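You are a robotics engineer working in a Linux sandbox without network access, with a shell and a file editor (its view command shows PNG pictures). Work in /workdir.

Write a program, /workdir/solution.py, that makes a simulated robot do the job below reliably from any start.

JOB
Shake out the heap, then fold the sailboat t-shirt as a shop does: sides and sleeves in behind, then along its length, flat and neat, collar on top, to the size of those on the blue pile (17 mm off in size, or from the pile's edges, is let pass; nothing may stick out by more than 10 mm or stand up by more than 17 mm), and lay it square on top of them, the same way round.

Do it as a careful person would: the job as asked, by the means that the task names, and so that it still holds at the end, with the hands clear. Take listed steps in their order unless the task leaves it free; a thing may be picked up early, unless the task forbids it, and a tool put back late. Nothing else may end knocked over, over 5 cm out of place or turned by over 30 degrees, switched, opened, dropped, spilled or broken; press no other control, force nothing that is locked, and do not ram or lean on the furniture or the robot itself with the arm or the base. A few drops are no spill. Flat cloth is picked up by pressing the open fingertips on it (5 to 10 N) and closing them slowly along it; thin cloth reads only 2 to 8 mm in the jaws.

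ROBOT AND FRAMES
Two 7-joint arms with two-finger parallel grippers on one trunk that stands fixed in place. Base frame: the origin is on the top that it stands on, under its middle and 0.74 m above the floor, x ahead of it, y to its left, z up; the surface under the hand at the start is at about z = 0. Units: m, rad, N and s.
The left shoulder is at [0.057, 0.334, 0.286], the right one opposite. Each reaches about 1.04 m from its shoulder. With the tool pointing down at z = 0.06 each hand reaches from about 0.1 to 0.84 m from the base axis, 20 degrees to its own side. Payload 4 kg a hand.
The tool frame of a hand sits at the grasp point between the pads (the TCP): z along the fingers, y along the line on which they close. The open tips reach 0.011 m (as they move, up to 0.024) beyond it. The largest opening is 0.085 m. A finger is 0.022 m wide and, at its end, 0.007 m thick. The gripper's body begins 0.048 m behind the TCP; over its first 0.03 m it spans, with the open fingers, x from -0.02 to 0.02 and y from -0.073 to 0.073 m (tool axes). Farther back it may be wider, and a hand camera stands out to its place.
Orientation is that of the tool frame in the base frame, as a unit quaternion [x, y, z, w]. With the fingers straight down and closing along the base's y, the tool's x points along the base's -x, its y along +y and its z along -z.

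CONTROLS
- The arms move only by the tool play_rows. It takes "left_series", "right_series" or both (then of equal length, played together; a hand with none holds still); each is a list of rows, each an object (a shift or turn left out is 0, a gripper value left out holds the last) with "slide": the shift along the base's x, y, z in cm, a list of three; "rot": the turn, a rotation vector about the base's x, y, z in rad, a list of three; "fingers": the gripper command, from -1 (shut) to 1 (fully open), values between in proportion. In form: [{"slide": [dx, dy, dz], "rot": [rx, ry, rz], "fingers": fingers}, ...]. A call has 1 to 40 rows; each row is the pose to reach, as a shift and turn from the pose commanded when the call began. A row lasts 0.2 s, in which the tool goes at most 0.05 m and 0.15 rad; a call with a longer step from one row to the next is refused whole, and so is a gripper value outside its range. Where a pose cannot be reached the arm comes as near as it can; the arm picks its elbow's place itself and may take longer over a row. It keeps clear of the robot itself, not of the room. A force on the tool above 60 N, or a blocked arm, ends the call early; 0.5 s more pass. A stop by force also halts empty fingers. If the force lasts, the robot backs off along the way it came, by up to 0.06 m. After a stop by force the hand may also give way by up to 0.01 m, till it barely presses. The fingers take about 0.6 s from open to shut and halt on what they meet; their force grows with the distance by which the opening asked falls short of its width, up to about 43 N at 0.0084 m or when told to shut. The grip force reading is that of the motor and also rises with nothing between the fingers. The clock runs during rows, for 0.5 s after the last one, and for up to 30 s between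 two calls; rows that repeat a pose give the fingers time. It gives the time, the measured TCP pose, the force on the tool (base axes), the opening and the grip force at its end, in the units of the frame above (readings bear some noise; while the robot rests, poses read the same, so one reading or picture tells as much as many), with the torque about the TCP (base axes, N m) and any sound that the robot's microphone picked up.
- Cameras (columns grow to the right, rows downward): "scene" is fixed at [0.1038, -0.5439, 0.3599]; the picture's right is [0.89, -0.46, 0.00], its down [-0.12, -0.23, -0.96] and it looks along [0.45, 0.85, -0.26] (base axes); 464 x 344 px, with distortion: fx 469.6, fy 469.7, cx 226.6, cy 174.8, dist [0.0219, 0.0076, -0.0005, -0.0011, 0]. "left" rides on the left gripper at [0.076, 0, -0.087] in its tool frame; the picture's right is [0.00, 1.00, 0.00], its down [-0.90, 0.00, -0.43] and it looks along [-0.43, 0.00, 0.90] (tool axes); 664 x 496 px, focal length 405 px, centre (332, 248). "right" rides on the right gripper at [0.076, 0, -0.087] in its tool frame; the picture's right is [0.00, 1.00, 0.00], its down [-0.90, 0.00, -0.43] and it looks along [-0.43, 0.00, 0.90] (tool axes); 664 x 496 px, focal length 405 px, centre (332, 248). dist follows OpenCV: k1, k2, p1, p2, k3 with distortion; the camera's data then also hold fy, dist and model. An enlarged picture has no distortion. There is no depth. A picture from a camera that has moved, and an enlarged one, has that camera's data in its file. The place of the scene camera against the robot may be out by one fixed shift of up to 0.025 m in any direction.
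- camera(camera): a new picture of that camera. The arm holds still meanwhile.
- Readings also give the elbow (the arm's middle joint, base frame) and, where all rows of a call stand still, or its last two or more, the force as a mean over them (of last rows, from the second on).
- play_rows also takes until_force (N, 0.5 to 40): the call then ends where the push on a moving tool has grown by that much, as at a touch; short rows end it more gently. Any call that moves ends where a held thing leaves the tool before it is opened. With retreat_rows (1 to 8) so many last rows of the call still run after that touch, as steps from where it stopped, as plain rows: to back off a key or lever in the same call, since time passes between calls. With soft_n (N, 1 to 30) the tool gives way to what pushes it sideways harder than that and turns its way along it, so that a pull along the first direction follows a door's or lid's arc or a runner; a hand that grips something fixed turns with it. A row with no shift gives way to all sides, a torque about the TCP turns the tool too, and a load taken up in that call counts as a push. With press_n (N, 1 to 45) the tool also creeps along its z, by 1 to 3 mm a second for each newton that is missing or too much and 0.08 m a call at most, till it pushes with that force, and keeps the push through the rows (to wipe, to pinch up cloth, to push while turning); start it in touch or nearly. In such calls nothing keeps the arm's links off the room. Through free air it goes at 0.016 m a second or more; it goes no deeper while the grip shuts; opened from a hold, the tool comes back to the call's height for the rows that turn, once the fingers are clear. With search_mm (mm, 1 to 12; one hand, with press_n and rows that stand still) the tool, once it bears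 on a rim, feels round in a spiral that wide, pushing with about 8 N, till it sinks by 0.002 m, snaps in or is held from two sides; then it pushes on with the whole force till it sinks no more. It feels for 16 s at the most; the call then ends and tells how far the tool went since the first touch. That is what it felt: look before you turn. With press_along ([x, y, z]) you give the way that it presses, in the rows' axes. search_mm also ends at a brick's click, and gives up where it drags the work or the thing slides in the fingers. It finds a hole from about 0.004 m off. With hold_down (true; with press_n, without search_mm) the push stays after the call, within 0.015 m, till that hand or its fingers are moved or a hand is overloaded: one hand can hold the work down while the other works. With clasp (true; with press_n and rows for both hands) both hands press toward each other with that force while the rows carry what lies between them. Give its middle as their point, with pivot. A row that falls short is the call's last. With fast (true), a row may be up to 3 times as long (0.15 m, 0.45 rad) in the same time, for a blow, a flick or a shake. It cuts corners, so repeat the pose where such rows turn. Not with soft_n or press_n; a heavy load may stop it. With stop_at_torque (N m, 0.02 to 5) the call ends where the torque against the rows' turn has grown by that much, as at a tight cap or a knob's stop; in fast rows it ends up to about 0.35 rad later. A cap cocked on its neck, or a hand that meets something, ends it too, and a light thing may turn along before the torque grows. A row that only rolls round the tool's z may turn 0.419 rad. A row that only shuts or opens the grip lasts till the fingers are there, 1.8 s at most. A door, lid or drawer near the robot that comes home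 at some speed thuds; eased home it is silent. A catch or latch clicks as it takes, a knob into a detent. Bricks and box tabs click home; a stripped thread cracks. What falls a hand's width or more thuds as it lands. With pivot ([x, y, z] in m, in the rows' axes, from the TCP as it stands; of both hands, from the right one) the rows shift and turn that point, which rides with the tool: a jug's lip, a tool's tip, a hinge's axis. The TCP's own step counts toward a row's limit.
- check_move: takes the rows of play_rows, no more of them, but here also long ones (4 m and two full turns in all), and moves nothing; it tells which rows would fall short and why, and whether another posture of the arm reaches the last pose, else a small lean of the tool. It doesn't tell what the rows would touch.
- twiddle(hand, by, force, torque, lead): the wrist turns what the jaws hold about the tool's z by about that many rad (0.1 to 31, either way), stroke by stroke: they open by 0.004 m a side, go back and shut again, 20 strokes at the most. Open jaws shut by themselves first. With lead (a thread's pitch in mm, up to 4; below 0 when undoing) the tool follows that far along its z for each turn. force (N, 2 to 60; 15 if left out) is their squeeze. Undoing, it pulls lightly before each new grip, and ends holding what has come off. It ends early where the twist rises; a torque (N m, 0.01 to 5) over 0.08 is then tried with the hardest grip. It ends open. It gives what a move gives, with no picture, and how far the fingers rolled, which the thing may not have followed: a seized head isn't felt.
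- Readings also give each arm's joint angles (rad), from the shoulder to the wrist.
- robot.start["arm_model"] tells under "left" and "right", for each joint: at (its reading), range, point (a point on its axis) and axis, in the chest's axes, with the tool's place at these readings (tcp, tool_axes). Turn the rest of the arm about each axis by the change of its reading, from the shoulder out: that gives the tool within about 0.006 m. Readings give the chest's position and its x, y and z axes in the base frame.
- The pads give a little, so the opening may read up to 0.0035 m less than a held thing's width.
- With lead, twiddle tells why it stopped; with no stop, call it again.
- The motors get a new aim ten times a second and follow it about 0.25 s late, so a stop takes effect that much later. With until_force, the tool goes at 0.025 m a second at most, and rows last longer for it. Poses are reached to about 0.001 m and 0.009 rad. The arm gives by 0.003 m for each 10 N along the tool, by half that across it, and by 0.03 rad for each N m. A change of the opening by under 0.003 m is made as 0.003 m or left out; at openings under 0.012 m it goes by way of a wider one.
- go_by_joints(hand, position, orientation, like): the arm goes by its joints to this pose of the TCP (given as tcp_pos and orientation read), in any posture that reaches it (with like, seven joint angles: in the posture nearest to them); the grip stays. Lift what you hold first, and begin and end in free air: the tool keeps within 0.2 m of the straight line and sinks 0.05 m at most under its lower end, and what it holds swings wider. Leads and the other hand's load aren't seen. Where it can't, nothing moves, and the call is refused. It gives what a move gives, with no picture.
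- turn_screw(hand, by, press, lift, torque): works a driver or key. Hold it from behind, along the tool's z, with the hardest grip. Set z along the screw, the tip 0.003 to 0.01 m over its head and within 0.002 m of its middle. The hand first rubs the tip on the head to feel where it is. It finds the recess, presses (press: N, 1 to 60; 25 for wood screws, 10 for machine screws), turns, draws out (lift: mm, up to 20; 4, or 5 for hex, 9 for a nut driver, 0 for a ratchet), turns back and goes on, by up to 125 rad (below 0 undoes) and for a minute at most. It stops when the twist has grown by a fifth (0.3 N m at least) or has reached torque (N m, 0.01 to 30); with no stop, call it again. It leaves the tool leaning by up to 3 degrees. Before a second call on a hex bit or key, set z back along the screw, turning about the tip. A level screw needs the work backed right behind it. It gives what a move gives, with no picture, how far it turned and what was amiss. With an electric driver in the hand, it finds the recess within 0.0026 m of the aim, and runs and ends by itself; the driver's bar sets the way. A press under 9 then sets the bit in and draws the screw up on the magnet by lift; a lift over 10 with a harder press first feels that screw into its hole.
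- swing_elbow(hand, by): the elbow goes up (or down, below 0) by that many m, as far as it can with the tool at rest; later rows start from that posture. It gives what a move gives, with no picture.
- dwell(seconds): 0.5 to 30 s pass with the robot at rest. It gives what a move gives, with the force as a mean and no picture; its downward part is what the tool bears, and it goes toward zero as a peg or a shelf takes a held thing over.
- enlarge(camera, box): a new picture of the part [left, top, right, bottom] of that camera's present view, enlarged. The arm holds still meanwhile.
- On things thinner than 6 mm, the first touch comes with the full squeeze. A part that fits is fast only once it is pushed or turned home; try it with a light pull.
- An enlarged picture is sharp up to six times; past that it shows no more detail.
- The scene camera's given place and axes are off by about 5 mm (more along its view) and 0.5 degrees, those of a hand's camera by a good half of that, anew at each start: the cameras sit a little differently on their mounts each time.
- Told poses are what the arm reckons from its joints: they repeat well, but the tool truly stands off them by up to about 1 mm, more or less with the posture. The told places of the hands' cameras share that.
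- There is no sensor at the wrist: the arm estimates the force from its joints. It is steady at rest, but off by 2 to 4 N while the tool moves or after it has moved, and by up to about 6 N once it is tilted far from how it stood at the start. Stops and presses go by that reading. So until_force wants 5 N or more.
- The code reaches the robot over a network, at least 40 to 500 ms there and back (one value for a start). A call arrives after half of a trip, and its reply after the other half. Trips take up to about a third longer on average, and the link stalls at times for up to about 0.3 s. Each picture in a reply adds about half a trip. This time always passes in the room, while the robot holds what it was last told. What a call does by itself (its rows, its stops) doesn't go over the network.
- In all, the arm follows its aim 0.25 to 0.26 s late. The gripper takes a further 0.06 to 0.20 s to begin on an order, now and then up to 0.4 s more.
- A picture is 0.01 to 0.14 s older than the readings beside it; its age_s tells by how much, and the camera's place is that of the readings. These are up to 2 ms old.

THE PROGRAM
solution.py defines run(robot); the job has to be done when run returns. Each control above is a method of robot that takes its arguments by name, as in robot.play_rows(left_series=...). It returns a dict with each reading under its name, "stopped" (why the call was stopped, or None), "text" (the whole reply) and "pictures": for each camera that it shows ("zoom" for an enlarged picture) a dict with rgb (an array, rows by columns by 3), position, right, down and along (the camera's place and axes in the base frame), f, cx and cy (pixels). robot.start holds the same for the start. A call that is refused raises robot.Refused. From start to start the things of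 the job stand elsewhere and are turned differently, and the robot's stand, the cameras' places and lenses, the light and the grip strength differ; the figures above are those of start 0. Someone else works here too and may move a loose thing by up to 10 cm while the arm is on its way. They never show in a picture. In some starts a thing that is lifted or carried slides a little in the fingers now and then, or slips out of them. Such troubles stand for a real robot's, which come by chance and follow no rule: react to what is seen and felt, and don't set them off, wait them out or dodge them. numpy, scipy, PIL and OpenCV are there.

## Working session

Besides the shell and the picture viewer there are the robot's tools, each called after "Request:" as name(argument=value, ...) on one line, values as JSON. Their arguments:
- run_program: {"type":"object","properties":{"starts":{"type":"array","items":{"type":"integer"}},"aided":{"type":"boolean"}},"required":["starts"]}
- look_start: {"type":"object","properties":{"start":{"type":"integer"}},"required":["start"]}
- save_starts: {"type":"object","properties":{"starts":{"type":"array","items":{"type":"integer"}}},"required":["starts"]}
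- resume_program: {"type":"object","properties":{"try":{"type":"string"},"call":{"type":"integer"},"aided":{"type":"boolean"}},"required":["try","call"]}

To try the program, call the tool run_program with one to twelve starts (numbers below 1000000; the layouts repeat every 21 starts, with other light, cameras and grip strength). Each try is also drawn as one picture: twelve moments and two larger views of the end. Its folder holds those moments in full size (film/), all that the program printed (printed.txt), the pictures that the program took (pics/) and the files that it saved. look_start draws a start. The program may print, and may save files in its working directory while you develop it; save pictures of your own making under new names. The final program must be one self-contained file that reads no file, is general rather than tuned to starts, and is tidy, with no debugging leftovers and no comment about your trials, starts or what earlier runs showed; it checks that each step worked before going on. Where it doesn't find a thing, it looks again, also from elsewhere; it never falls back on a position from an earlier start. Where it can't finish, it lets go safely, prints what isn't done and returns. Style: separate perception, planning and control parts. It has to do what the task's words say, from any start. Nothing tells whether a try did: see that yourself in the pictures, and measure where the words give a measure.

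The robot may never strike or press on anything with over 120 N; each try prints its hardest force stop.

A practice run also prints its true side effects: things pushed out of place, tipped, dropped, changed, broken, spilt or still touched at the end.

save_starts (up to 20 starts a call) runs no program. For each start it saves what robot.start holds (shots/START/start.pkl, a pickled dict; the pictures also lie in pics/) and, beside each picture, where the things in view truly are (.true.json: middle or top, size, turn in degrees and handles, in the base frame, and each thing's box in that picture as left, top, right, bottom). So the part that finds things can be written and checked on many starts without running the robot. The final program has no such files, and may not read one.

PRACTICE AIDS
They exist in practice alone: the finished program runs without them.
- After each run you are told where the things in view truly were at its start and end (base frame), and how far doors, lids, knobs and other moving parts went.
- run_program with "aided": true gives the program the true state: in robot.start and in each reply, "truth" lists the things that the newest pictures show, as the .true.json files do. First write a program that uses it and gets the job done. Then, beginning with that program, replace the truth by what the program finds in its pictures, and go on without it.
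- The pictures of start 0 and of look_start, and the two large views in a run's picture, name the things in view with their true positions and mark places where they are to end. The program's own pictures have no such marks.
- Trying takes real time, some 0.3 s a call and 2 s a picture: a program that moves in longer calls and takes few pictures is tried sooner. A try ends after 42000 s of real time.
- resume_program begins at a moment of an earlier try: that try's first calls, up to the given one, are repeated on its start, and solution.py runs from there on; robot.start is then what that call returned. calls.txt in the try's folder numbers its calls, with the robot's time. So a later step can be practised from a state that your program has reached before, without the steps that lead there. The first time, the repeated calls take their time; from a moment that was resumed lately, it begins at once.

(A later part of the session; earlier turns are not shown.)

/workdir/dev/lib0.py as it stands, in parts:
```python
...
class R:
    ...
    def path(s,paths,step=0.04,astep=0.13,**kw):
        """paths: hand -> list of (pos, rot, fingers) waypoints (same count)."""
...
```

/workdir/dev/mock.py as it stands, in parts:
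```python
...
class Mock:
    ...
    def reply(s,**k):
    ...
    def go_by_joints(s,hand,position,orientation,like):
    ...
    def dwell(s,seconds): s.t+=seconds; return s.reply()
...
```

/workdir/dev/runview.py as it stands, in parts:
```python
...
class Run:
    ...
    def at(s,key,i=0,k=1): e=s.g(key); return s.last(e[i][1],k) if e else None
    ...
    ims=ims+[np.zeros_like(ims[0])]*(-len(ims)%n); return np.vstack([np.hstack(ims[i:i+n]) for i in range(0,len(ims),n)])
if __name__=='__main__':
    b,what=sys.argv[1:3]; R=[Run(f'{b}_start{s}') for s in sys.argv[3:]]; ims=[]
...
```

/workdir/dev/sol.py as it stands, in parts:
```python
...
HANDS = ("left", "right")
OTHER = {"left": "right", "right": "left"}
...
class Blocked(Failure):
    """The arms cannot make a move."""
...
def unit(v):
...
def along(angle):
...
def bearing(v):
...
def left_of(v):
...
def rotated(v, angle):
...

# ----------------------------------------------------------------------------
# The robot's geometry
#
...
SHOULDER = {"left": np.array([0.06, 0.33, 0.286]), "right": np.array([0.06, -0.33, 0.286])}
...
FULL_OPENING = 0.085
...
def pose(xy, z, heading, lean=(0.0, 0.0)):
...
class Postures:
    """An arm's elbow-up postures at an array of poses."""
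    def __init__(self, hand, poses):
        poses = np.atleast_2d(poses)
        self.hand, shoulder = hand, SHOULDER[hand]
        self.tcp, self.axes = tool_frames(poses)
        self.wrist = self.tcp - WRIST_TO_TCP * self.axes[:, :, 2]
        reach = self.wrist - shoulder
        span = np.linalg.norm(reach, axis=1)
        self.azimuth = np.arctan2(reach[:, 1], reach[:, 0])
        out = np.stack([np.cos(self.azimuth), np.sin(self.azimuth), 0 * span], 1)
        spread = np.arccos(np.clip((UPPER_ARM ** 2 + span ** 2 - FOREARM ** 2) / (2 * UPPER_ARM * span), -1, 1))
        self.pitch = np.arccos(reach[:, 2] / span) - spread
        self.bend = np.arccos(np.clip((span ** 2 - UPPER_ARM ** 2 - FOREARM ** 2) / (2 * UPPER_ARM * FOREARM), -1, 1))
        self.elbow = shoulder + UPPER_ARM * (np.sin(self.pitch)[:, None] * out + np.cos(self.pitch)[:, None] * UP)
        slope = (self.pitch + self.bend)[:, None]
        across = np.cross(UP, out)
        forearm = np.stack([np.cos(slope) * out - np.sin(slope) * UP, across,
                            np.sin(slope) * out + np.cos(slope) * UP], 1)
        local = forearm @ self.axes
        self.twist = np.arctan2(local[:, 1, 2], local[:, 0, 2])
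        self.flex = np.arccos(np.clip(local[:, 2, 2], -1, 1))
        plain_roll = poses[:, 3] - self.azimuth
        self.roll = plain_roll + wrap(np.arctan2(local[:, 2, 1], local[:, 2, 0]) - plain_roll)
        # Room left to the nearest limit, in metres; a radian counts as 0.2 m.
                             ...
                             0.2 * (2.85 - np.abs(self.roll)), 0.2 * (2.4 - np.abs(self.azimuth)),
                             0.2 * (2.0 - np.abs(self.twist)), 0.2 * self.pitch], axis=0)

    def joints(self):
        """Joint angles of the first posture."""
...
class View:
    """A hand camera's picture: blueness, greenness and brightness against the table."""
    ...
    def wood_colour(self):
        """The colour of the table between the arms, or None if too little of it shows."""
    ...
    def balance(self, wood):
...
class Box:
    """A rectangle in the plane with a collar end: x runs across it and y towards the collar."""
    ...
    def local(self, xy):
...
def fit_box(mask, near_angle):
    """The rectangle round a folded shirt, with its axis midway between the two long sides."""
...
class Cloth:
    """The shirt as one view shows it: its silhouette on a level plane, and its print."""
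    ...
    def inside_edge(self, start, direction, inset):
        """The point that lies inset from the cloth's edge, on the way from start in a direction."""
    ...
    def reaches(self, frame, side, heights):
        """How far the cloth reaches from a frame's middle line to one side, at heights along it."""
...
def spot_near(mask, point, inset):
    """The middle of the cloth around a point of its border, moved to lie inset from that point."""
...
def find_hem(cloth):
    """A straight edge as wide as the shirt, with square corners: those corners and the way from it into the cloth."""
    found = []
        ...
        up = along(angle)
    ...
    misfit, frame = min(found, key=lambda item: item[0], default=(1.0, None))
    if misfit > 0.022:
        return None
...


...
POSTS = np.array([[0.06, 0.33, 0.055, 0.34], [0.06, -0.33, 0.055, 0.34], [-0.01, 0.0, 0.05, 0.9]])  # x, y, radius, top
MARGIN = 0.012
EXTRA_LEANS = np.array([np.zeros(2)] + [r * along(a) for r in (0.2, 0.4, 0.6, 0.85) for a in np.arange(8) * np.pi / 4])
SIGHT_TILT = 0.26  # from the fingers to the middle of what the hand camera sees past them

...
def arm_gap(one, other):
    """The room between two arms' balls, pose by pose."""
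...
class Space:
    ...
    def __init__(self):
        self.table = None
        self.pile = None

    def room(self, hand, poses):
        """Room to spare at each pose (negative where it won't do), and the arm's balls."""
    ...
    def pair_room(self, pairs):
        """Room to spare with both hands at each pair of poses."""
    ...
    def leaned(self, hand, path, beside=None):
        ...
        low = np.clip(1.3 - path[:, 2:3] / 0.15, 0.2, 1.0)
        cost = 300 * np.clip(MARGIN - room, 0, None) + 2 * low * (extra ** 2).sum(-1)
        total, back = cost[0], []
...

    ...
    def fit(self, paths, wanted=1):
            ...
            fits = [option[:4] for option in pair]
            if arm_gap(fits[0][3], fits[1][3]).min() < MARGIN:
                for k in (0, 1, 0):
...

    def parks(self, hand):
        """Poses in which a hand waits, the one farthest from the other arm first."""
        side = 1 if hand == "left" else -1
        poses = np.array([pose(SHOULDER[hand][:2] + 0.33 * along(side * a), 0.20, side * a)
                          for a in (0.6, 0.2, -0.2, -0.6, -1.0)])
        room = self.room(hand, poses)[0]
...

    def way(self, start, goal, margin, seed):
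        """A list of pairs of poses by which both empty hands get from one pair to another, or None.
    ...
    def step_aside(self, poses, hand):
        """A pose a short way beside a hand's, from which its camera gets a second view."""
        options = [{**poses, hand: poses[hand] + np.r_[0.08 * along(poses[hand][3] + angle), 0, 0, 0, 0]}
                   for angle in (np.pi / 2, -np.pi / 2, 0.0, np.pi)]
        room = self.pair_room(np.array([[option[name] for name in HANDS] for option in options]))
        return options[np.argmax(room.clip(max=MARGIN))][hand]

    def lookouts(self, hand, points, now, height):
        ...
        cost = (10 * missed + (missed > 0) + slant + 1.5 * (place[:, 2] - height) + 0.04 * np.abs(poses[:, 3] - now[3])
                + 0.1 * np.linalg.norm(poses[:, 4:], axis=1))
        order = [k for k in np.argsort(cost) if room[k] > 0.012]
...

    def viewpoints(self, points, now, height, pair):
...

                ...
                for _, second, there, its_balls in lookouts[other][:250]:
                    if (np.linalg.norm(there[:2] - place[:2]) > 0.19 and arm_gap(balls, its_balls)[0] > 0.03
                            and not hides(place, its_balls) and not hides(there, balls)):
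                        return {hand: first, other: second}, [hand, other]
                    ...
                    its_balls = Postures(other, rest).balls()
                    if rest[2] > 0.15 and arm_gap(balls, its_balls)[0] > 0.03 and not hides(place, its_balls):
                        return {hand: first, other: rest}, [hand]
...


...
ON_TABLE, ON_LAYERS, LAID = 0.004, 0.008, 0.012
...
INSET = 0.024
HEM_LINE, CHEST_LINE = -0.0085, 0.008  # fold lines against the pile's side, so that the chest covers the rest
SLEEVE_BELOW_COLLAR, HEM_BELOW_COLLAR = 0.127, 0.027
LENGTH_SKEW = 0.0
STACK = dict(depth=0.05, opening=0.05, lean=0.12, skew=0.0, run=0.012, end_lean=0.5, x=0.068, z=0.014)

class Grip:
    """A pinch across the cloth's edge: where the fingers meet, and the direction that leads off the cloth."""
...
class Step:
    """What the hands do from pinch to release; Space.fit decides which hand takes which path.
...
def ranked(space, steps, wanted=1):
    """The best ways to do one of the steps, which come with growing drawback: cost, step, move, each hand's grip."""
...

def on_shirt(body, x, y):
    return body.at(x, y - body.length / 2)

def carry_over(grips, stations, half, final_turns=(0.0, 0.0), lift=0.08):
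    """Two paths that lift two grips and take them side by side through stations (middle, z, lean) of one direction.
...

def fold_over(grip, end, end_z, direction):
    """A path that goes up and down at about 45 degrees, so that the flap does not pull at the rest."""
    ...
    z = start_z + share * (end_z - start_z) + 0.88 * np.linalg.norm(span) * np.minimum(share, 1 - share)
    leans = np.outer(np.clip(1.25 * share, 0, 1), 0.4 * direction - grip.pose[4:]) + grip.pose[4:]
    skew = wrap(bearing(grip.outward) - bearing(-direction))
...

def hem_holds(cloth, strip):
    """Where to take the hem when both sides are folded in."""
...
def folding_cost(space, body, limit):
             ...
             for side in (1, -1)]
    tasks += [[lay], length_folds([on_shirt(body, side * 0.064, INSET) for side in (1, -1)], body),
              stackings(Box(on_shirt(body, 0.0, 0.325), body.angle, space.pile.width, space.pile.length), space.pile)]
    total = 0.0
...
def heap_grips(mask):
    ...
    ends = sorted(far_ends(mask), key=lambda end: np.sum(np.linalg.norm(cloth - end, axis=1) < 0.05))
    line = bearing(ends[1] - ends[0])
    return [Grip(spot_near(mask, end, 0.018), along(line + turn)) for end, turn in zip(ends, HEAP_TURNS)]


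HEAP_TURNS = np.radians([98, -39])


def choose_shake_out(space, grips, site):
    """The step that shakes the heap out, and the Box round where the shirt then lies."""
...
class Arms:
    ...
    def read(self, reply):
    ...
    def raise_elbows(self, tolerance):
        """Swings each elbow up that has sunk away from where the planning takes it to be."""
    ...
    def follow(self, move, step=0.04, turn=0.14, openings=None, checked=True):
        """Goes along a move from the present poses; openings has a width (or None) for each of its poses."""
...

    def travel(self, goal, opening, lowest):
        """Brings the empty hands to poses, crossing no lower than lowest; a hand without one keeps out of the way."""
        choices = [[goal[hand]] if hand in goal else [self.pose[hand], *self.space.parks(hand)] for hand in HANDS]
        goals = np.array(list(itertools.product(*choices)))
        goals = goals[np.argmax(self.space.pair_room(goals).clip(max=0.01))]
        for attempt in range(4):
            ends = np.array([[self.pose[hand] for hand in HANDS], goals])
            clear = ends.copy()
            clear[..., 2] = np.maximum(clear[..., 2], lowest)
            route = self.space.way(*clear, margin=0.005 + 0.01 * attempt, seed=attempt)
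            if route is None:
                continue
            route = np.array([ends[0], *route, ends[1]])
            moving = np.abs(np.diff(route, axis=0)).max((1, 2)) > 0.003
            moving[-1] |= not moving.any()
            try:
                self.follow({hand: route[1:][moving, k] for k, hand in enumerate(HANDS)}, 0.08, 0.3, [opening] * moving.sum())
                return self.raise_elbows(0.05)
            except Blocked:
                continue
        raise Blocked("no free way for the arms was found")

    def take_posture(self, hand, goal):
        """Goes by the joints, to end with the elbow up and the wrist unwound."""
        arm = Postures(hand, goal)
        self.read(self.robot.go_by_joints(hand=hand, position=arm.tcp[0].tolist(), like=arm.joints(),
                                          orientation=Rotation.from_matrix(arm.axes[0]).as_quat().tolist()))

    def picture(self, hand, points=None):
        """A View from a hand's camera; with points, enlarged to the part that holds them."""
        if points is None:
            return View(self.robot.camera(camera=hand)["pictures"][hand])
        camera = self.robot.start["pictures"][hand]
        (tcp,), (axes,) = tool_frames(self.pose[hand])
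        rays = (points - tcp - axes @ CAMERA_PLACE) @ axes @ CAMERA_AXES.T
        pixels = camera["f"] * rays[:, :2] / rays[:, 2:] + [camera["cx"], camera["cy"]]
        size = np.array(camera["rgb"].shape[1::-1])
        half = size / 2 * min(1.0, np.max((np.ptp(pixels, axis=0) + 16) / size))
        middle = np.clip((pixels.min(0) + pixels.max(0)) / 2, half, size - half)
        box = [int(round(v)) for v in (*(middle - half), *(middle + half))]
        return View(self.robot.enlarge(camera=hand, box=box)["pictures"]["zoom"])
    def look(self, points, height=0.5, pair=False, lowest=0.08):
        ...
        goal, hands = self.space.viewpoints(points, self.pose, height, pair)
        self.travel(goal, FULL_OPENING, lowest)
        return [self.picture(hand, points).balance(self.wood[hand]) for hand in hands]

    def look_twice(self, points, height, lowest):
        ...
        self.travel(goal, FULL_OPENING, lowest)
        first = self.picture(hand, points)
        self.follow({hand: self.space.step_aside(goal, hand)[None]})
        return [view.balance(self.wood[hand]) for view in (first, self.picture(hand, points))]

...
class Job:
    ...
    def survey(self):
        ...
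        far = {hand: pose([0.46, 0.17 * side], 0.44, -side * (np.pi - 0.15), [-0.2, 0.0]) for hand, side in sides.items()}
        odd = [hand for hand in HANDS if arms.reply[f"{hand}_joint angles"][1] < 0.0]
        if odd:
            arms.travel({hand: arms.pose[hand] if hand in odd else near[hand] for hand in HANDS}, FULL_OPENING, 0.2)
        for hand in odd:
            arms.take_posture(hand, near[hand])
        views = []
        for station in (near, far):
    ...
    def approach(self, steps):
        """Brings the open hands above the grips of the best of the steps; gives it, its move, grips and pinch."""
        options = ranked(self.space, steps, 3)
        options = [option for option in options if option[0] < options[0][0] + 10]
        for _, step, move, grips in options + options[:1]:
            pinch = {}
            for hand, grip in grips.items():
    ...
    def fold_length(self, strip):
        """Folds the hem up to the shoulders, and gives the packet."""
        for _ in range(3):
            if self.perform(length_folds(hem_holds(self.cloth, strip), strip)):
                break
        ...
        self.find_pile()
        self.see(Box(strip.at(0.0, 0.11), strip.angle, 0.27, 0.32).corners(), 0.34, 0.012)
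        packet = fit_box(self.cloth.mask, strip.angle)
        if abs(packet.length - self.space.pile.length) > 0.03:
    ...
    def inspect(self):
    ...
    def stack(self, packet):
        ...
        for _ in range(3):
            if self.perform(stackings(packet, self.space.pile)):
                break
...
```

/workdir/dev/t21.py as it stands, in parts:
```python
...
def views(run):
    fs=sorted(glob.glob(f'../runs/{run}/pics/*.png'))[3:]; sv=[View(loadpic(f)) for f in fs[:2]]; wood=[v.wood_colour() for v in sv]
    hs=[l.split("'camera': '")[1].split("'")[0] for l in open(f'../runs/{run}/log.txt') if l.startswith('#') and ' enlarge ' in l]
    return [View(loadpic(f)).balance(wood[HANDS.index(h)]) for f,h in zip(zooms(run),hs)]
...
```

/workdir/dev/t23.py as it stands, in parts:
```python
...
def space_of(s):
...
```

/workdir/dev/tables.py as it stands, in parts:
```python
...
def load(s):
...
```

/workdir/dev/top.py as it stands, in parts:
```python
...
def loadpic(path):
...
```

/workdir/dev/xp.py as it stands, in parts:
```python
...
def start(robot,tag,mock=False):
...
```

View /workdir/view/a.png

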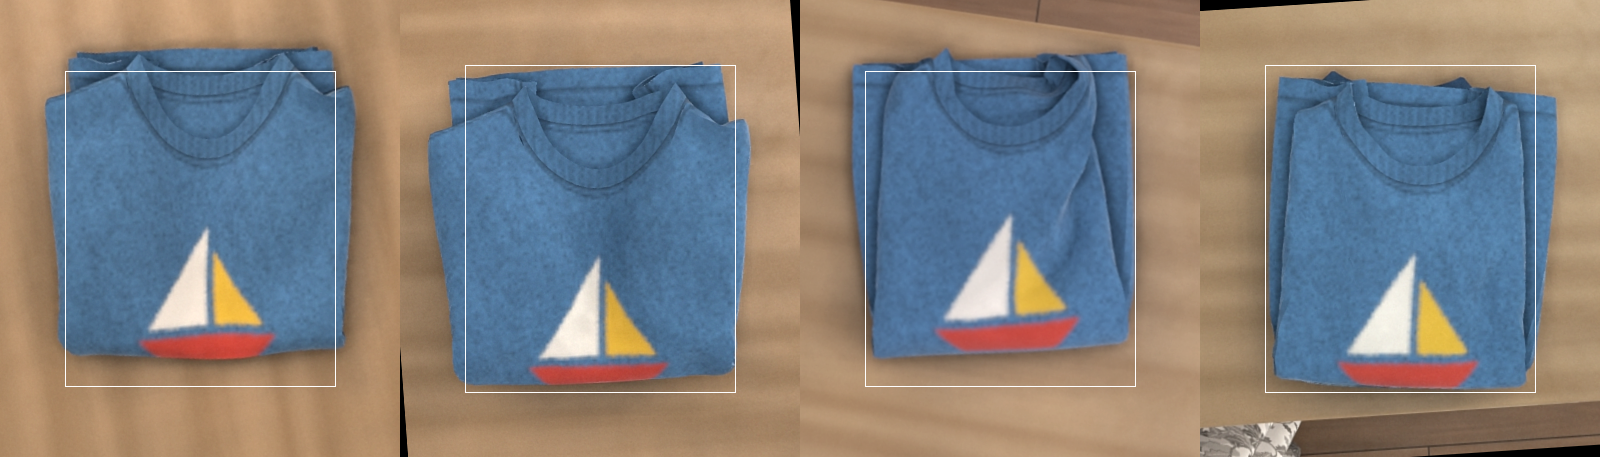

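```bash
cd /workdir && cp -r src src_v2 && python - <<'EOF'
def sub(p,*pairs):
    s=open(p).read()
    for a,b in pairs:
        assert a in s,(p,a[:60]); s=s.replace(a,b)
    open(p,'w').write(s)
def between(p,a,b,new):
    s=open(p).read(); i=s.index(a); j=s.index(b,i) if b else len(s); open(p,'w').write(s[:i]+new+s[j:])
sub('src/a_base.py',("0.2 * self.pitch]","0.1 * (self.pitch - 0.1)]"))
sub('src/c_space.py',
 ("MARGIN = 0.012\n","MARGIN, WIDE_MARGIN = 0.012, 0.035\n"),
 ("        self.pile = None\n","        self.pile = None\n        self.margin = MARGIN\n"),
 ("np.clip(MARGIN - room, 0, None)","np.clip(self.margin - room, 0, None)"),
 ("fits[1][3]).min() < MARGIN","fits[1][3]).min() < self.margin"),
 ("SHOULDER[hand][:2] + 0.33 * along(side * a), 0.20, side * a)\n                          for a in (0.6, 0.2, -0.2, -0.6, -1.0)])",
  "SHOULDER[hand][:2] + reach * along(side * a), 0.17, side * a)\n                          for a in (0.6, 0.2, -0.2, -0.6, -1.0) for reach in (0.41, 0.34)])"),
 ("np.r_[0.08 * along(poses[hand][3] + angle), 0, 0, 0, 0]","np.r_[BASELINE * along(poses[hand][3] + angle), 0, 0, 0, 0]"),
 ("return options[np.argmax(room.clip(max=MARGIN))][hand]","return options[np.argmax(room.clip(max=0.02))][hand]"),
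 ("SIGHT_TILT = ","BASELINE = 0.11\nSIGHT_TILT = "),
 ("                + 0.1 * np.linalg.norm(poses[:, 4:], axis=1))","                + 0.1 * np.linalg.norm(poses[:, 4:], axis=1) - 0.5 * place[:, 1] * SHOULDER[hand][1] - 5 * room.clip(max=0.03))"),
 ("arm_gap(balls, its_balls)[0] > 0.03\n                            and","arm_gap(balls, its_balls)[0] > 0.06\n                            and"),
 ("rest[2] > 0.15 and arm_gap(balls, its_balls)[0] > 0.03 and","rest[2] > 0.15 and arm_gap(balls, its_balls)[0] > 0.14 and"),
)
sub('src/d_plan.py',
 ("HEM_LINE, CHEST_LINE = -0.0085, 0.008","HEM_LINE, CHEST_LINE = -0.0105, -0.005"),
 ("SLEEVE_BELOW_COLLAR, HEM_BELOW_COLLAR = 0.127, 0.027\nLENGTH_SKEW = 0.0\nSTACK = dict(depth=0.05, opening=0.05, lean=0.12, skew=0.0, run=0.012, end_lean=0.5, x=0.068, z=0.014)",
  "SLEEVE_BELOW_COLLAR = 0.127\nFALLS_SHORT = 0.038  # what the bend and the pinch take off a flap that is folded over\nLENGTH = dict(skew=0.37, z=0.014, x=0.069, inset=0.024, lean=0.4)\nSTACK = dict(bite=0.018, opening=0.045, lean=0.3, skew=0.2, height=0.15, end_lean=0.4, x=0.066, z=0.018)"),
 ("def fold_over(grip, end, end_z, direction):","def fold_over(grip, end, end_z, direction, lean=0.4):"),
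 ("0.4 * direction - grip.pose[4:]","lean * direction - grip.pose[4:]"),
 ("HEAP_TURNS = np.radians([98, -39])\n\n\n",""),
 ("""    line = bearing(ends[1] - ends[0])
    return [Grip(spot_near(mask, end, 0.018), along(line + turn)) for end, turn in zip(ends, HEAP_TURNS)]""",
  """    return [Grip(spot_near(mask, end, 0.018), left_of(unit(ends[1] - ends[0]))) for end in ends]"""),
 ("""    tasks += [[lay], length_folds([on_shirt(body, side * 0.064, INSET) for side in (1, -1)], body),
              stackings(Box(on_shirt(body, 0.0, 0.325), body.angle, space.pile.width, space.pile.length), space.pile)]""",
  """    packet = Box(on_shirt(body, 0.0, 0.085), body.angle + np.pi, space.pile.width, space.pile.length)
    tasks += [[lay], length_folds([on_shirt(body, side * 0.069, 0.4) for side in (1, -1)], body, space.pile),
              stackings([packet.at(side * 0.066, -0.097) for side in (1, -1)], packet, space.pile)]"""),
)
between('src/d_plan.py','def hem_holds(','# ----------------------------------------------------------------------------\n# Planning: where','''def shoulder_holds(cloth, strip):
    """Where to take the shoulders when both sides are folded in."""
    right, left = (cloth.reaches(strip, side, [strip.length / 2 - 0.07])[0] for side in (1, -1))
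    return [cloth.inside_edge(strip.at((right - left) / 2 + side * LENGTH["x"], 0.0), strip.up, LENGTH["inset"]) for side in (1, -1)]


def length_folds(holds, strip, pile):
    """Ways to fold the collar end over the hem, so that it is as long as the pile."""
    line = strip.length / 2 - pile.length - FALLS_SHORT / 2
    for drawback, skew in ((0.0, LENGTH["skew"]), (1.5, 0.37 - LENGTH["skew"]), (3.0, 0.7)):
        grips = [Grip(place, rotated(strip.up, -side * skew), ON_LAYERS) for place, side in zip(holds, (1, -1))]
        x, y = strip.local(np.array(holds)).T
        ends = strip.at(x - x.mean() / 2, 2 * line - y)
        yield Step(grips, [fold_over(grip, end, LENGTH["z"], -strip.up, LENGTH["lean"]) for grip, end in zip(grips, ends)], 0.04, 0.03,
                   drawback=drawback)


def fold_holds(cloth, packet):
    """Where to take the folded shirt: at the fold."""
    return [cloth.inside_edge(packet.at(side * STACK["x"], 0.0), -packet.up, STACK["bite"]) for side in (1, -1)]


def stackings(holds, packet, pile):
    """Ways to lift the packet by its fold and draw it onto the pile, on an arc over the pile's collar end."""
    brink = pile.at(0.0, pile.length / 2)
    far = (pile.length + packet.length) / 2 - STACK["bite"] + 0.012
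    share = np.linspace(0, 1, 6)
    angles = (1 - share) * np.pi / 2 + share * STACK["z"] / far
    radii = (1 - share) * (STACK["height"] - pile.height) + share * far
    for drawback, skew, lean in ((0.0, STACK["skew"], 1.0), (2.0, 0.55, 1.0), (4.0, 0.2, 0.3)):
        grips = [Grip(place, rotated(-packet.up, side * skew), ON_LAYERS, lean * STACK["lean"]) for place, side in zip(holds, (1, -1))]
        tilt = -lean * STACK["end_lean"] * pile.up
        stations = [(brink + 0.05 * pile.up, STACK["height"], tilt / 2)]
        stations += [(brink - radius * np.cos(angle) * pile.up, pile.height + radius * np.sin(angle), tilt * (1 + part) / 2)
                     for angle, radius, part in zip(angles, radii, share)]
        paths = carry_over(grips, stations, STACK["x"], (skew, -skew), STACK["height"] / 2)
        yield Step(grips, paths, STACK["opening"], 0.03, drawback=drawback)


''')
between('src/e_control.py','    def travel(','    def picture(','''    def travel(self, goal, opening, lowest):
        """Brings the empty hands to poses, crossing no lower than lowest; a hand without one keeps out of the way."""
        for attempt in range(4):
            self.unwind()
            with contextlib.suppress(Blocked):
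                self.cross(goal, opening, lowest, attempt)
                if not self.wound_up():
                    return self.raise_elbows(0.05)
        raise Blocked("no free way for the arms was found")

    def cross(self, goal, opening, lowest, attempt=0):
        """One try at travel; later attempts keep more room."""
        choices = [[goal[hand]] if hand in goal else [self.pose[hand], *self.space.parks(hand)] for hand in HANDS]
        goals = np.array(list(itertools.product(*choices)))
        ends = np.array([[self.pose[hand] for hand in HANDS], goals[np.argmax(self.space.pair_room(goals).clip(max=0.02))]])
        clear = ends.copy()
        clear[..., 2] = np.maximum(clear[..., 2], lowest)
        route = self.space.way(*clear, margin=0.008 + 0.008 * attempt, seed=attempt)
        if route is None:
            raise Blocked("no free way for the arms was found")
        route = np.array([ends[0], *route, ends[1]])
        moving = np.abs(np.diff(route, axis=0)).max((1, 2)) > 0.003
        moving[-1] |= not moving.any()
        self.follow({hand: route[1:][moving, k] for k, hand in enumerate(HANDS)}, 0.08, 0.3, [opening] * moving.sum())

    def wound_up(self):
        """The hands whose upper arm is turned far round, which brings the shoulder to its limits."""
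        return [hand for hand in HANDS if abs(self.reply[f"{hand}_joint angles"][2]) > 1.7]

    def unwind(self):
        """Takes such arms by their joints to the usual posture."""
        for hand in self.wound_up():
            with contextlib.suppress(Blocked):
                self.cross({hand: np.r_[self.pose[hand][:2], max(self.pose[hand][2], 0.22), self.pose[hand][3:]],
                            OTHER[hand]: self.space.parks(OTHER[hand])[0]}, FULL_OPENING, 0.14)
            arm = Postures(hand, pose([0.42, 0.55 * SHOULDER[hand][1]], 0.3, 0.0))
            self.read(self.robot.go_by_joints(hand=hand, position=arm.tcp[0].tolist(), like=arm.joints(),
                                              orientation=Rotation.from_matrix(arm.axes[0]).as_quat().tolist()))

''')
sub('src/e_control.py',
 ('''        self.travel(goal, FULL_OPENING, lowest)
        return [self''','''        self.travel(goal, FULL_OPENING, lowest)
        self.settle()
        return [self'''),
 ('''        first = self.picture(hand, points)
        self.follow({hand: self.space.step_aside(goal, hand)[None]})
''','''        self.settle()
        first = self.picture(hand, points)
        self.travel({**goal, hand: self.space.step_aside(goal, hand)}, FULL_OPENING, lowest)
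        self.settle()
'''),
 ('''    def picture(self''','''    def settle(self):
        self.read(self.robot.dwell(seconds=0.5))

    def picture(self'''))
sub('src/f_job.py',
 ('''        odd = [hand for hand in HANDS if arms.reply[f"{hand}_joint angles"][1] < 0.0]
        if odd:
            arms.travel({hand: arms.pose[hand] if hand in odd else near[hand] for hand in HANDS}, FULL_OPENING, 0.2)
        for hand in odd:
            arms.take_posture(hand, near[hand])
''',''),
 ('''        options = ranked(self.space, steps, 3)
        options = [option for option in options if option[0] < options[0][0] + 10]
        for _, step, move, grips in options + options[:1]:
''','''        for step, move, grips in ways_to_do(self.space, list(steps)):
'''),
 ("length_folds(hem_holds(self.cloth, strip), strip)","length_folds(shoulder_holds(self.cloth, strip), strip, self.space.pile)"),
 ("Folds the hem up to the shoulders, and gives the packet.","Folds the collar end over the hem, and gives the packet."),
 ("Box(strip.at(0.0, 0.11), strip.angle, 0.27, 0.32)","Box(strip.at(0.0, -0.135), strip.angle, 0.27, 0.32)"),
 ("packet = fit_box(self.cloth.mask, strip.angle)","packet = fit_box(self.cloth.mask, strip.angle + np.pi)"),
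 ("stackings(packet, self.space.pile)","stackings(fold_holds(self.cloth, packet), packet, self.space.pile)"),
)
sub('src/d_plan.py',('''def on_shirt(''','''def ways_to_do(space, steps):
    """The ways to try in turn: the best ones, then those that keep more room."""
    for margin in (MARGIN, WIDE_MARGIN):
        space.margin = margin
        options = ranked(space, steps, 3)
        space.margin = MARGIN
        yield from (option[1:] for option in options if option[0] < options[0][0] + 20)


def on_shirt('''))
EOF
python dev/build.py; cd dev; python - <<'EOF'
import pickle,numpy as np
for s in range(21):
    d=pickle.load(open(f'../shots/{s}/start.pkl','rb')); print(s,np.round(d['left_joint angles'][:3],1),np.round(d['right_joint angles'][:3],1),end=' | ' if s%3<2 else '\n')
EOF
cat > t24.py <<'EOF'
from runview import *
import sol,inspect
from t23 import space_of
def cloths(r):
    fs=sorted(glob.glob(r.dir+'/pics/*.png'),key=lambda f:int(os.path.basename(f).split('_')[0]))[3:]; wood=[View(loadpic(f)).wood_colour() for f in fs[:2]]
    hs={int(l.split()[0][1:]):l.split("'camera': '")[1].split("'")[0] for l in r.L if l.startswith('#') and ' enlarge ' in l}
    return lambda n:View(loadpic(r.zoom[n])).balance(wood[HANDS.index(hs[n])])
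if __name__=='__main__':
  src=inspect.getsource(sol.find_hem).replace('    if misfit >','    print("%.3f"%misfit,end=" ")\n    if misfit >'); exec(src,sol.__dict__)
  for s in (24,28,218,32,222,34,227,228,21,30,23):
    r=Run(f'015_start{s}'); sp=space_of(s); V=cloths(r); print(s,end=': ')
    for e in r.g('SEEN')[:6 if s==21 else 3]: sol.find_hem(Cloth(V(e[1]),sp.table,sp.pile))
    print(end=' | ')
EOF
python t24.py
```

```text
0 [-0.6  0.5 -1.4] [-0.2  0.3 -0.8] | 1 [-0.1  0.3 -0.7] [-0.2  0.3 -0.8] | 2 [ 0.3  0.1 -0.4] [-0.1  0.3 -0.7]
3 [ 0.   0.4 -0.7] [-0.2  0.3 -0.9] | 4 [-0.1  0.2 -0.5] [-0.4  0.6 -1.2] | 5 [ 0.5  0.7 -0.3] [-2.3 -0.6 -1.2]
6 [-0.5  0.6 -1.2] [-0.1  0.3 -0.8] | 7 [-0.   0.2 -0.5] [-0.4  0.5 -1. ] | 8 [-0.   0.2 -0.5] [-0.4  0.6 -1.1]
9 [ 0.   0.2 -0.4] [ 0.   0.4 -0.6] | 10 [0.8 0.7 0. ] [-0.2  0.   0.2] | 11 [-0.   0.2 -0.5] [-0.2  0.3 -0.8]
12 [-0.   0.2 -0.5] [-0.5  0.4 -1.3] | 13 [-0.2  0.5 -0.9] [-0.2  0.3 -0.8] | 14 [ 0.1  0.3 -0.5] [-0.5  0.3 -1.1]
15 [-0.   0.3 -0.7] [-0.5  0.4 -1.3] | 16 [ 0.7  0.6 -0. ] [ 1.8 -0.6  1.1] | 17 [0.8 0.6 0. ] [-1.6 -0.4 -1. ]
18 [-0.5  0.3 -1.2] [-0.3  0.3 -1. ] | 19 [0.  0.1 0.6] [0.9 0.4 0. ] | 20 [0.7 0.6 0. ] [-2.3 -0.6 -1.2]
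24: 1.000 0.011 0.010  | 28: 1.000 0.012 0.015  | 218: 1.000 0.011 0.013  | 32: 1.000 0.011 0.003  | 222: 1.000 0.011 0.008  | 34: 1.000 0.012 0.008  | 227: 1.000 0.012 0.012  | 228: 1.000 0.012 0.006  | 21: 1.000 0.025 0.026 0.044 0.038 0.007  | 30: 1.000 0.012 0.011  | 23: 1.000 0.011 0.007  | 
```

```bash
cd /workdir && ls && wc -l src/*.py && cat solution.py && cat dev/exp7.py && cat dev/t16.py
```

```text
dev
pics
runs
shots
solution.py
src
src_v1
src_v2
start0
view
  136 src/a_base.py
  404 src/b_perception.py
  239 src/c_space.py
  273 src/d_plan.py
  228 src/e_control.py
  217 src/f_job.py
 1497 total
import sys,traceback; sys.path[:0]=['/workdir/dev']
import exp7
def run(robot):
    try: exp7.run(robot)
    except Exception: print(traceback.format_exc(),flush=True)
from xp import *
import sol
B=dict(depth=0.05,opening=0.05,lean=0.12,skew=0.0,run=0.012,end_lean=0.5,x=0.068,z=0.014)
T=np.radians
V={
 24:dict(S={}),
 28:dict(S=dict(skew=0.4),LENGTH_SKEW=0.37,HEAP_TURNS=T([90,90])),
 29+21*9:dict(S=dict(lean=0.0,end_lean=0.8),CHEST_LINE=0.0115),
 32:dict(S=dict(lean=0.25,opening=0.06),HEAP_TURNS=T([90,90]),SLEEVE_BELOW_COLLAR=0.105),
 33+21*9:dict(S=dict(depth=0.042,opening=0.045),HEM_BELOW_COLLAR=0.02,CHEST_LINE=0.0055),
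 34:dict(S=dict(run=0.0,end_lean=0.8,skew=0.4),HEAP_TURNS=T([90,90]),LENGTH_SKEW=0.37),
 38+21*9:dict(S=dict(depth=0.042,opening=0.05,lean=0.25,end_lean=0.8),HEM_BELOW_COLLAR=0.02),
 39+21*9:dict(S=dict(run=0.024,x=0.06),SLEEVE_BELOW_COLLAR=0.105,CHEST_LINE=0.0115),
 21:dict(S=dict(depth=0.056,opening=0.065),HEAP_TURNS=T([90,90])),
 25:dict(S=dict(x=0.074,skew=0.4,end_lean=0.8),SLEEVE_BELOW_COLLAR=0.14),
 30:dict(P2=1,LENGTH_SKEW=0.37),
 23:dict(S={},HEAP_TURNS=T([90,90])),
}
class X(Job):
    def see(s,*a,**k):
        o=Job.see(s,*a,**k); state(s.r,'see'); c=o[0]; print('SEEN',s.r.n,c.whole,round(c.area,4),c.face_up); return o
    def find_pile(s,*a):
        Job.find_pile(s,*a); p=s.space.pile; t=true_pile(s.r) if s.r.start.get('truth') else None
        print('PILE',s.r.n,p.centre,round(p.angle,3),*np.round([p.width,p.length,p.height],4),*([t.local(p.centre),round(wrap(p.angle-t.angle),3)] if t else []))
    def approach(s,steps):
        o=Job.approach(s,steps); st,move,grips,_=o
        print('PLAN',s.r.n,st.drawback,{h:(p[0],p[-1],round(np.abs(p[:,4:]).max(),2)) for h,p in move.items()}); return o
    def has_moved(s,grips):
        ch=np.array([s.cloth.changes(s.arms.picture(h).balance(s.arms.wood[h]),g.place) for h,g in grips.items()]); print('HOVER',ch.ravel()); return False
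    def perform(s,steps):
        o=Job.perform(s,steps); print('DID',o,s.r.n,time.strftime('%X')); return o
    def spread(s,o):
        print('SITE',s.site.centre,s.site.angle); b=Job.spread(s,o); print('BODY',s.site.local(b.centre),wrap(b.angle-s.site.angle),b.width,b.length); s.body=b; return b
    def fold_sides(s,b):
        o=Job.fold_sides(s,b); print('STRIP',b.local(o.centre),wrap(o.angle-b.angle),o.width,o.length,[s.cloth.reaches(b,q,np.linspace(-0.19,0.15,7)) for q in(1,-1)]); return o
    def fold_length(s,st):
        if s.v.get('P2'):
            g=[Grip(s.cloth.inside_edge(st.at(q*(st.width/2-0.025),0),st.up,0.024),rotated(st.up,-q*0.37),0.008) for q in(-1,1)]
            s.perform([Step(g,[fold_over(k,st.at(st.local(k.place)[0],2*(0.208-st.length/2)-st.local(k.place)[1]),0.024,-st.up) for k in g],0.04,0.03)])
            s.see(Box(st.at(0,-0.11),st.angle,0.27,0.32).corners(),0.34,0.012); return fit_box(s.cloth.mask,st.angle+np.pi)
        o=Job.fold_length(s,st); print('PACKET',st.local(o.centre),wrap(o.angle-st.angle),o.width,o.length); s.r.camera(camera='scene'); return o
    def inspect(s):
        o=Job.inspect(s); state(s.r,'inspect'); print('STACK',s.r.n,o.overhang,round(o.top,3),round(o.rise.max(),3),o.faults()); s.r.camera(camera='scene'); return o
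def low_drag(pk,pile):
    U=pile.up; g=[Grip(pk.at(q*0.066,0.01-pk.length/2),rotated(-pk.up,q*0.2),0.008,0.3) for q in(1,-1)]; end=pile.at(0,0.01-pk.length/2); top=pile.height
    stn=[(pile.at(0,0.1),0.14,-0.3*U),(pile.at(0,0.0),0.12,-0.3*U),(end+0.03*U,top+0.04,-0.3*U),(end,top+0.016,-0.3*U)]
    return [Step(g,carry_over(g,stn,0.066,[0.2,-0.2],0.05),0.045,0.03)]
def run(robot,mock=None):
    if mock is None: sys.stdout=open('log.txt','w',buffering=1)
    n=mock if mock is not None else int(os.getcwd().split('start')[-1]); v=V.get(n,{}); print('V',n,v,time.strftime('%X'))
    r=logger.Logged(robot); r._shirt=[t for t in robot.start['truth'] if 'sail' in t['name']][0] if robot.start.get('truth') else {}
    sol.STACK.update(B); sol.STACK.update(v.get('S',{}))
    for k,x in v.items():
        if k.isupper() and len(k)>2: assert hasattr(sol,k); setattr(sol,k,x)
    X.r=r; X.v=v; sol.Job=X
    if v.get('P2'):
        keep=X.stack
        def stack(s,pk): sol.stackings=low_drag; return keep(s,pk)
        X.stack=stack
    flat=sol.lies_flat
    def lies(c,b):
        o=flat(c,b); print('FLAT',o,round(b.width,3),round(b.length,3),np.array([c.edge(b.at(x,0.0),b.up)-b.length/2 for x in(-0.11,0.11)]),[c.reaches(b,q,(0.0,0.06,0.12)) for q in(1,-1)]); return o
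    sol.lies_flat=lies
    hold=Arms.pinch
    def pinch(a,g,o): hold(a,g,o); print('JAWS',[a.jaws(h) for h in g])
    Arms.pinch=pinch
    rel=Arms.release
    def release(a,*x): print('HELD',[a.jaws(h) for h in HANDS]); rel(a,*x)
    Arms.release=release
    sol.run(r); print('done',time.strftime('%X'))
import sys,io,contextlib,traceback,mock,importlib,sol,tables,time,numpy as np
from sol import *
exp=importlib.import_module(sys.argv[1])
def clipx(P,lo,hi): return np.c_[P[:,0].clip(lo,hi),P[:,1]]
SH=mirrored(np.array([[0.161,0],[0.158,0.25],[0.2,0.25],[0.232,0.32],[0.19,0.365],[0.125,0.398],[0.052,0.437]]))
JOB=[None]; init=Job.__init__
def spy(s,r): JOB[0]=s; init(s,r)
Job.__init__=spy
keep=sol.choose_shake_out
def cso(*a): o=keep(*a); JOB[0].area=o[1]; return o
sol.choose_shake_out=cso
sol.relief=lambda views,places:np.full(len(places),0.039 if len(places)>0 else 0)
def hook():
    n=[0]
    def h(s,w0):
        if w0['left']<0.001 and s.w['left']>0.01:
            job=JOB[0]; i=min(n[0],5); n[0]+=1
            strip=clipx(SH,-0.092,0.092); pk=np.c_[strip[:,0],strip[:,1].clip(0.21,1)]
            put=lambda P:on_shirt(job.site,*P.T)
            P=[job.area.at(*np.array([[0.155,-0.12],[0.16,0.02],[0.21,0.1],[0.05,0.16],[-0.05,0.16],[-0.21,0.1],[-0.16,0.02],[-0.155,-0.12]]).T),put(SH),put(clipx(SH,-0.092,1)),put(strip),put(pk),job.space.pile.corners()][i]
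            s.polys=[(P,(65,110,150),0.054 if i==5 else 0.004)]
    return h
s=int(sys.argv[2]); m=mock.Mock(s%21,tables.load(s%21),True); m.hook=hook()
c=np.array(m.shirt['own_corners'])[:,:2]; u=unit(c[2]-c[3]); mid=(c[2]+c[3])/2
m.polys=[(np.array([c[2]+0.012*u,mid+0.09*left_of(u)-0.02*u,c[3]-0.022*u,mid-0.09*left_of(u)-0.02*u]),(65,110,150))]
buf=io.StringIO(); t=time.time()
try:
    with contextlib.redirect_stdout(buf): exp.run(m,s)
except Exception: print(traceback.format_exc()[-700:])
L=buf.getvalue().split('\n')
print(s,'t',round(m.t),'worst',round(m.worst,3),'cpu',round(time.time()-t,1),*[l[:90] for l in L if l.startswith(('SITE','Not','The'))],'db',*[l.split()[2] for l in L if l.startswith('PLAN')],'mock',buf.getvalue().count('MOCK'),flush=True)
open(f'/tmp/mock{s}.txt','w').write(buf.getvalue())
```

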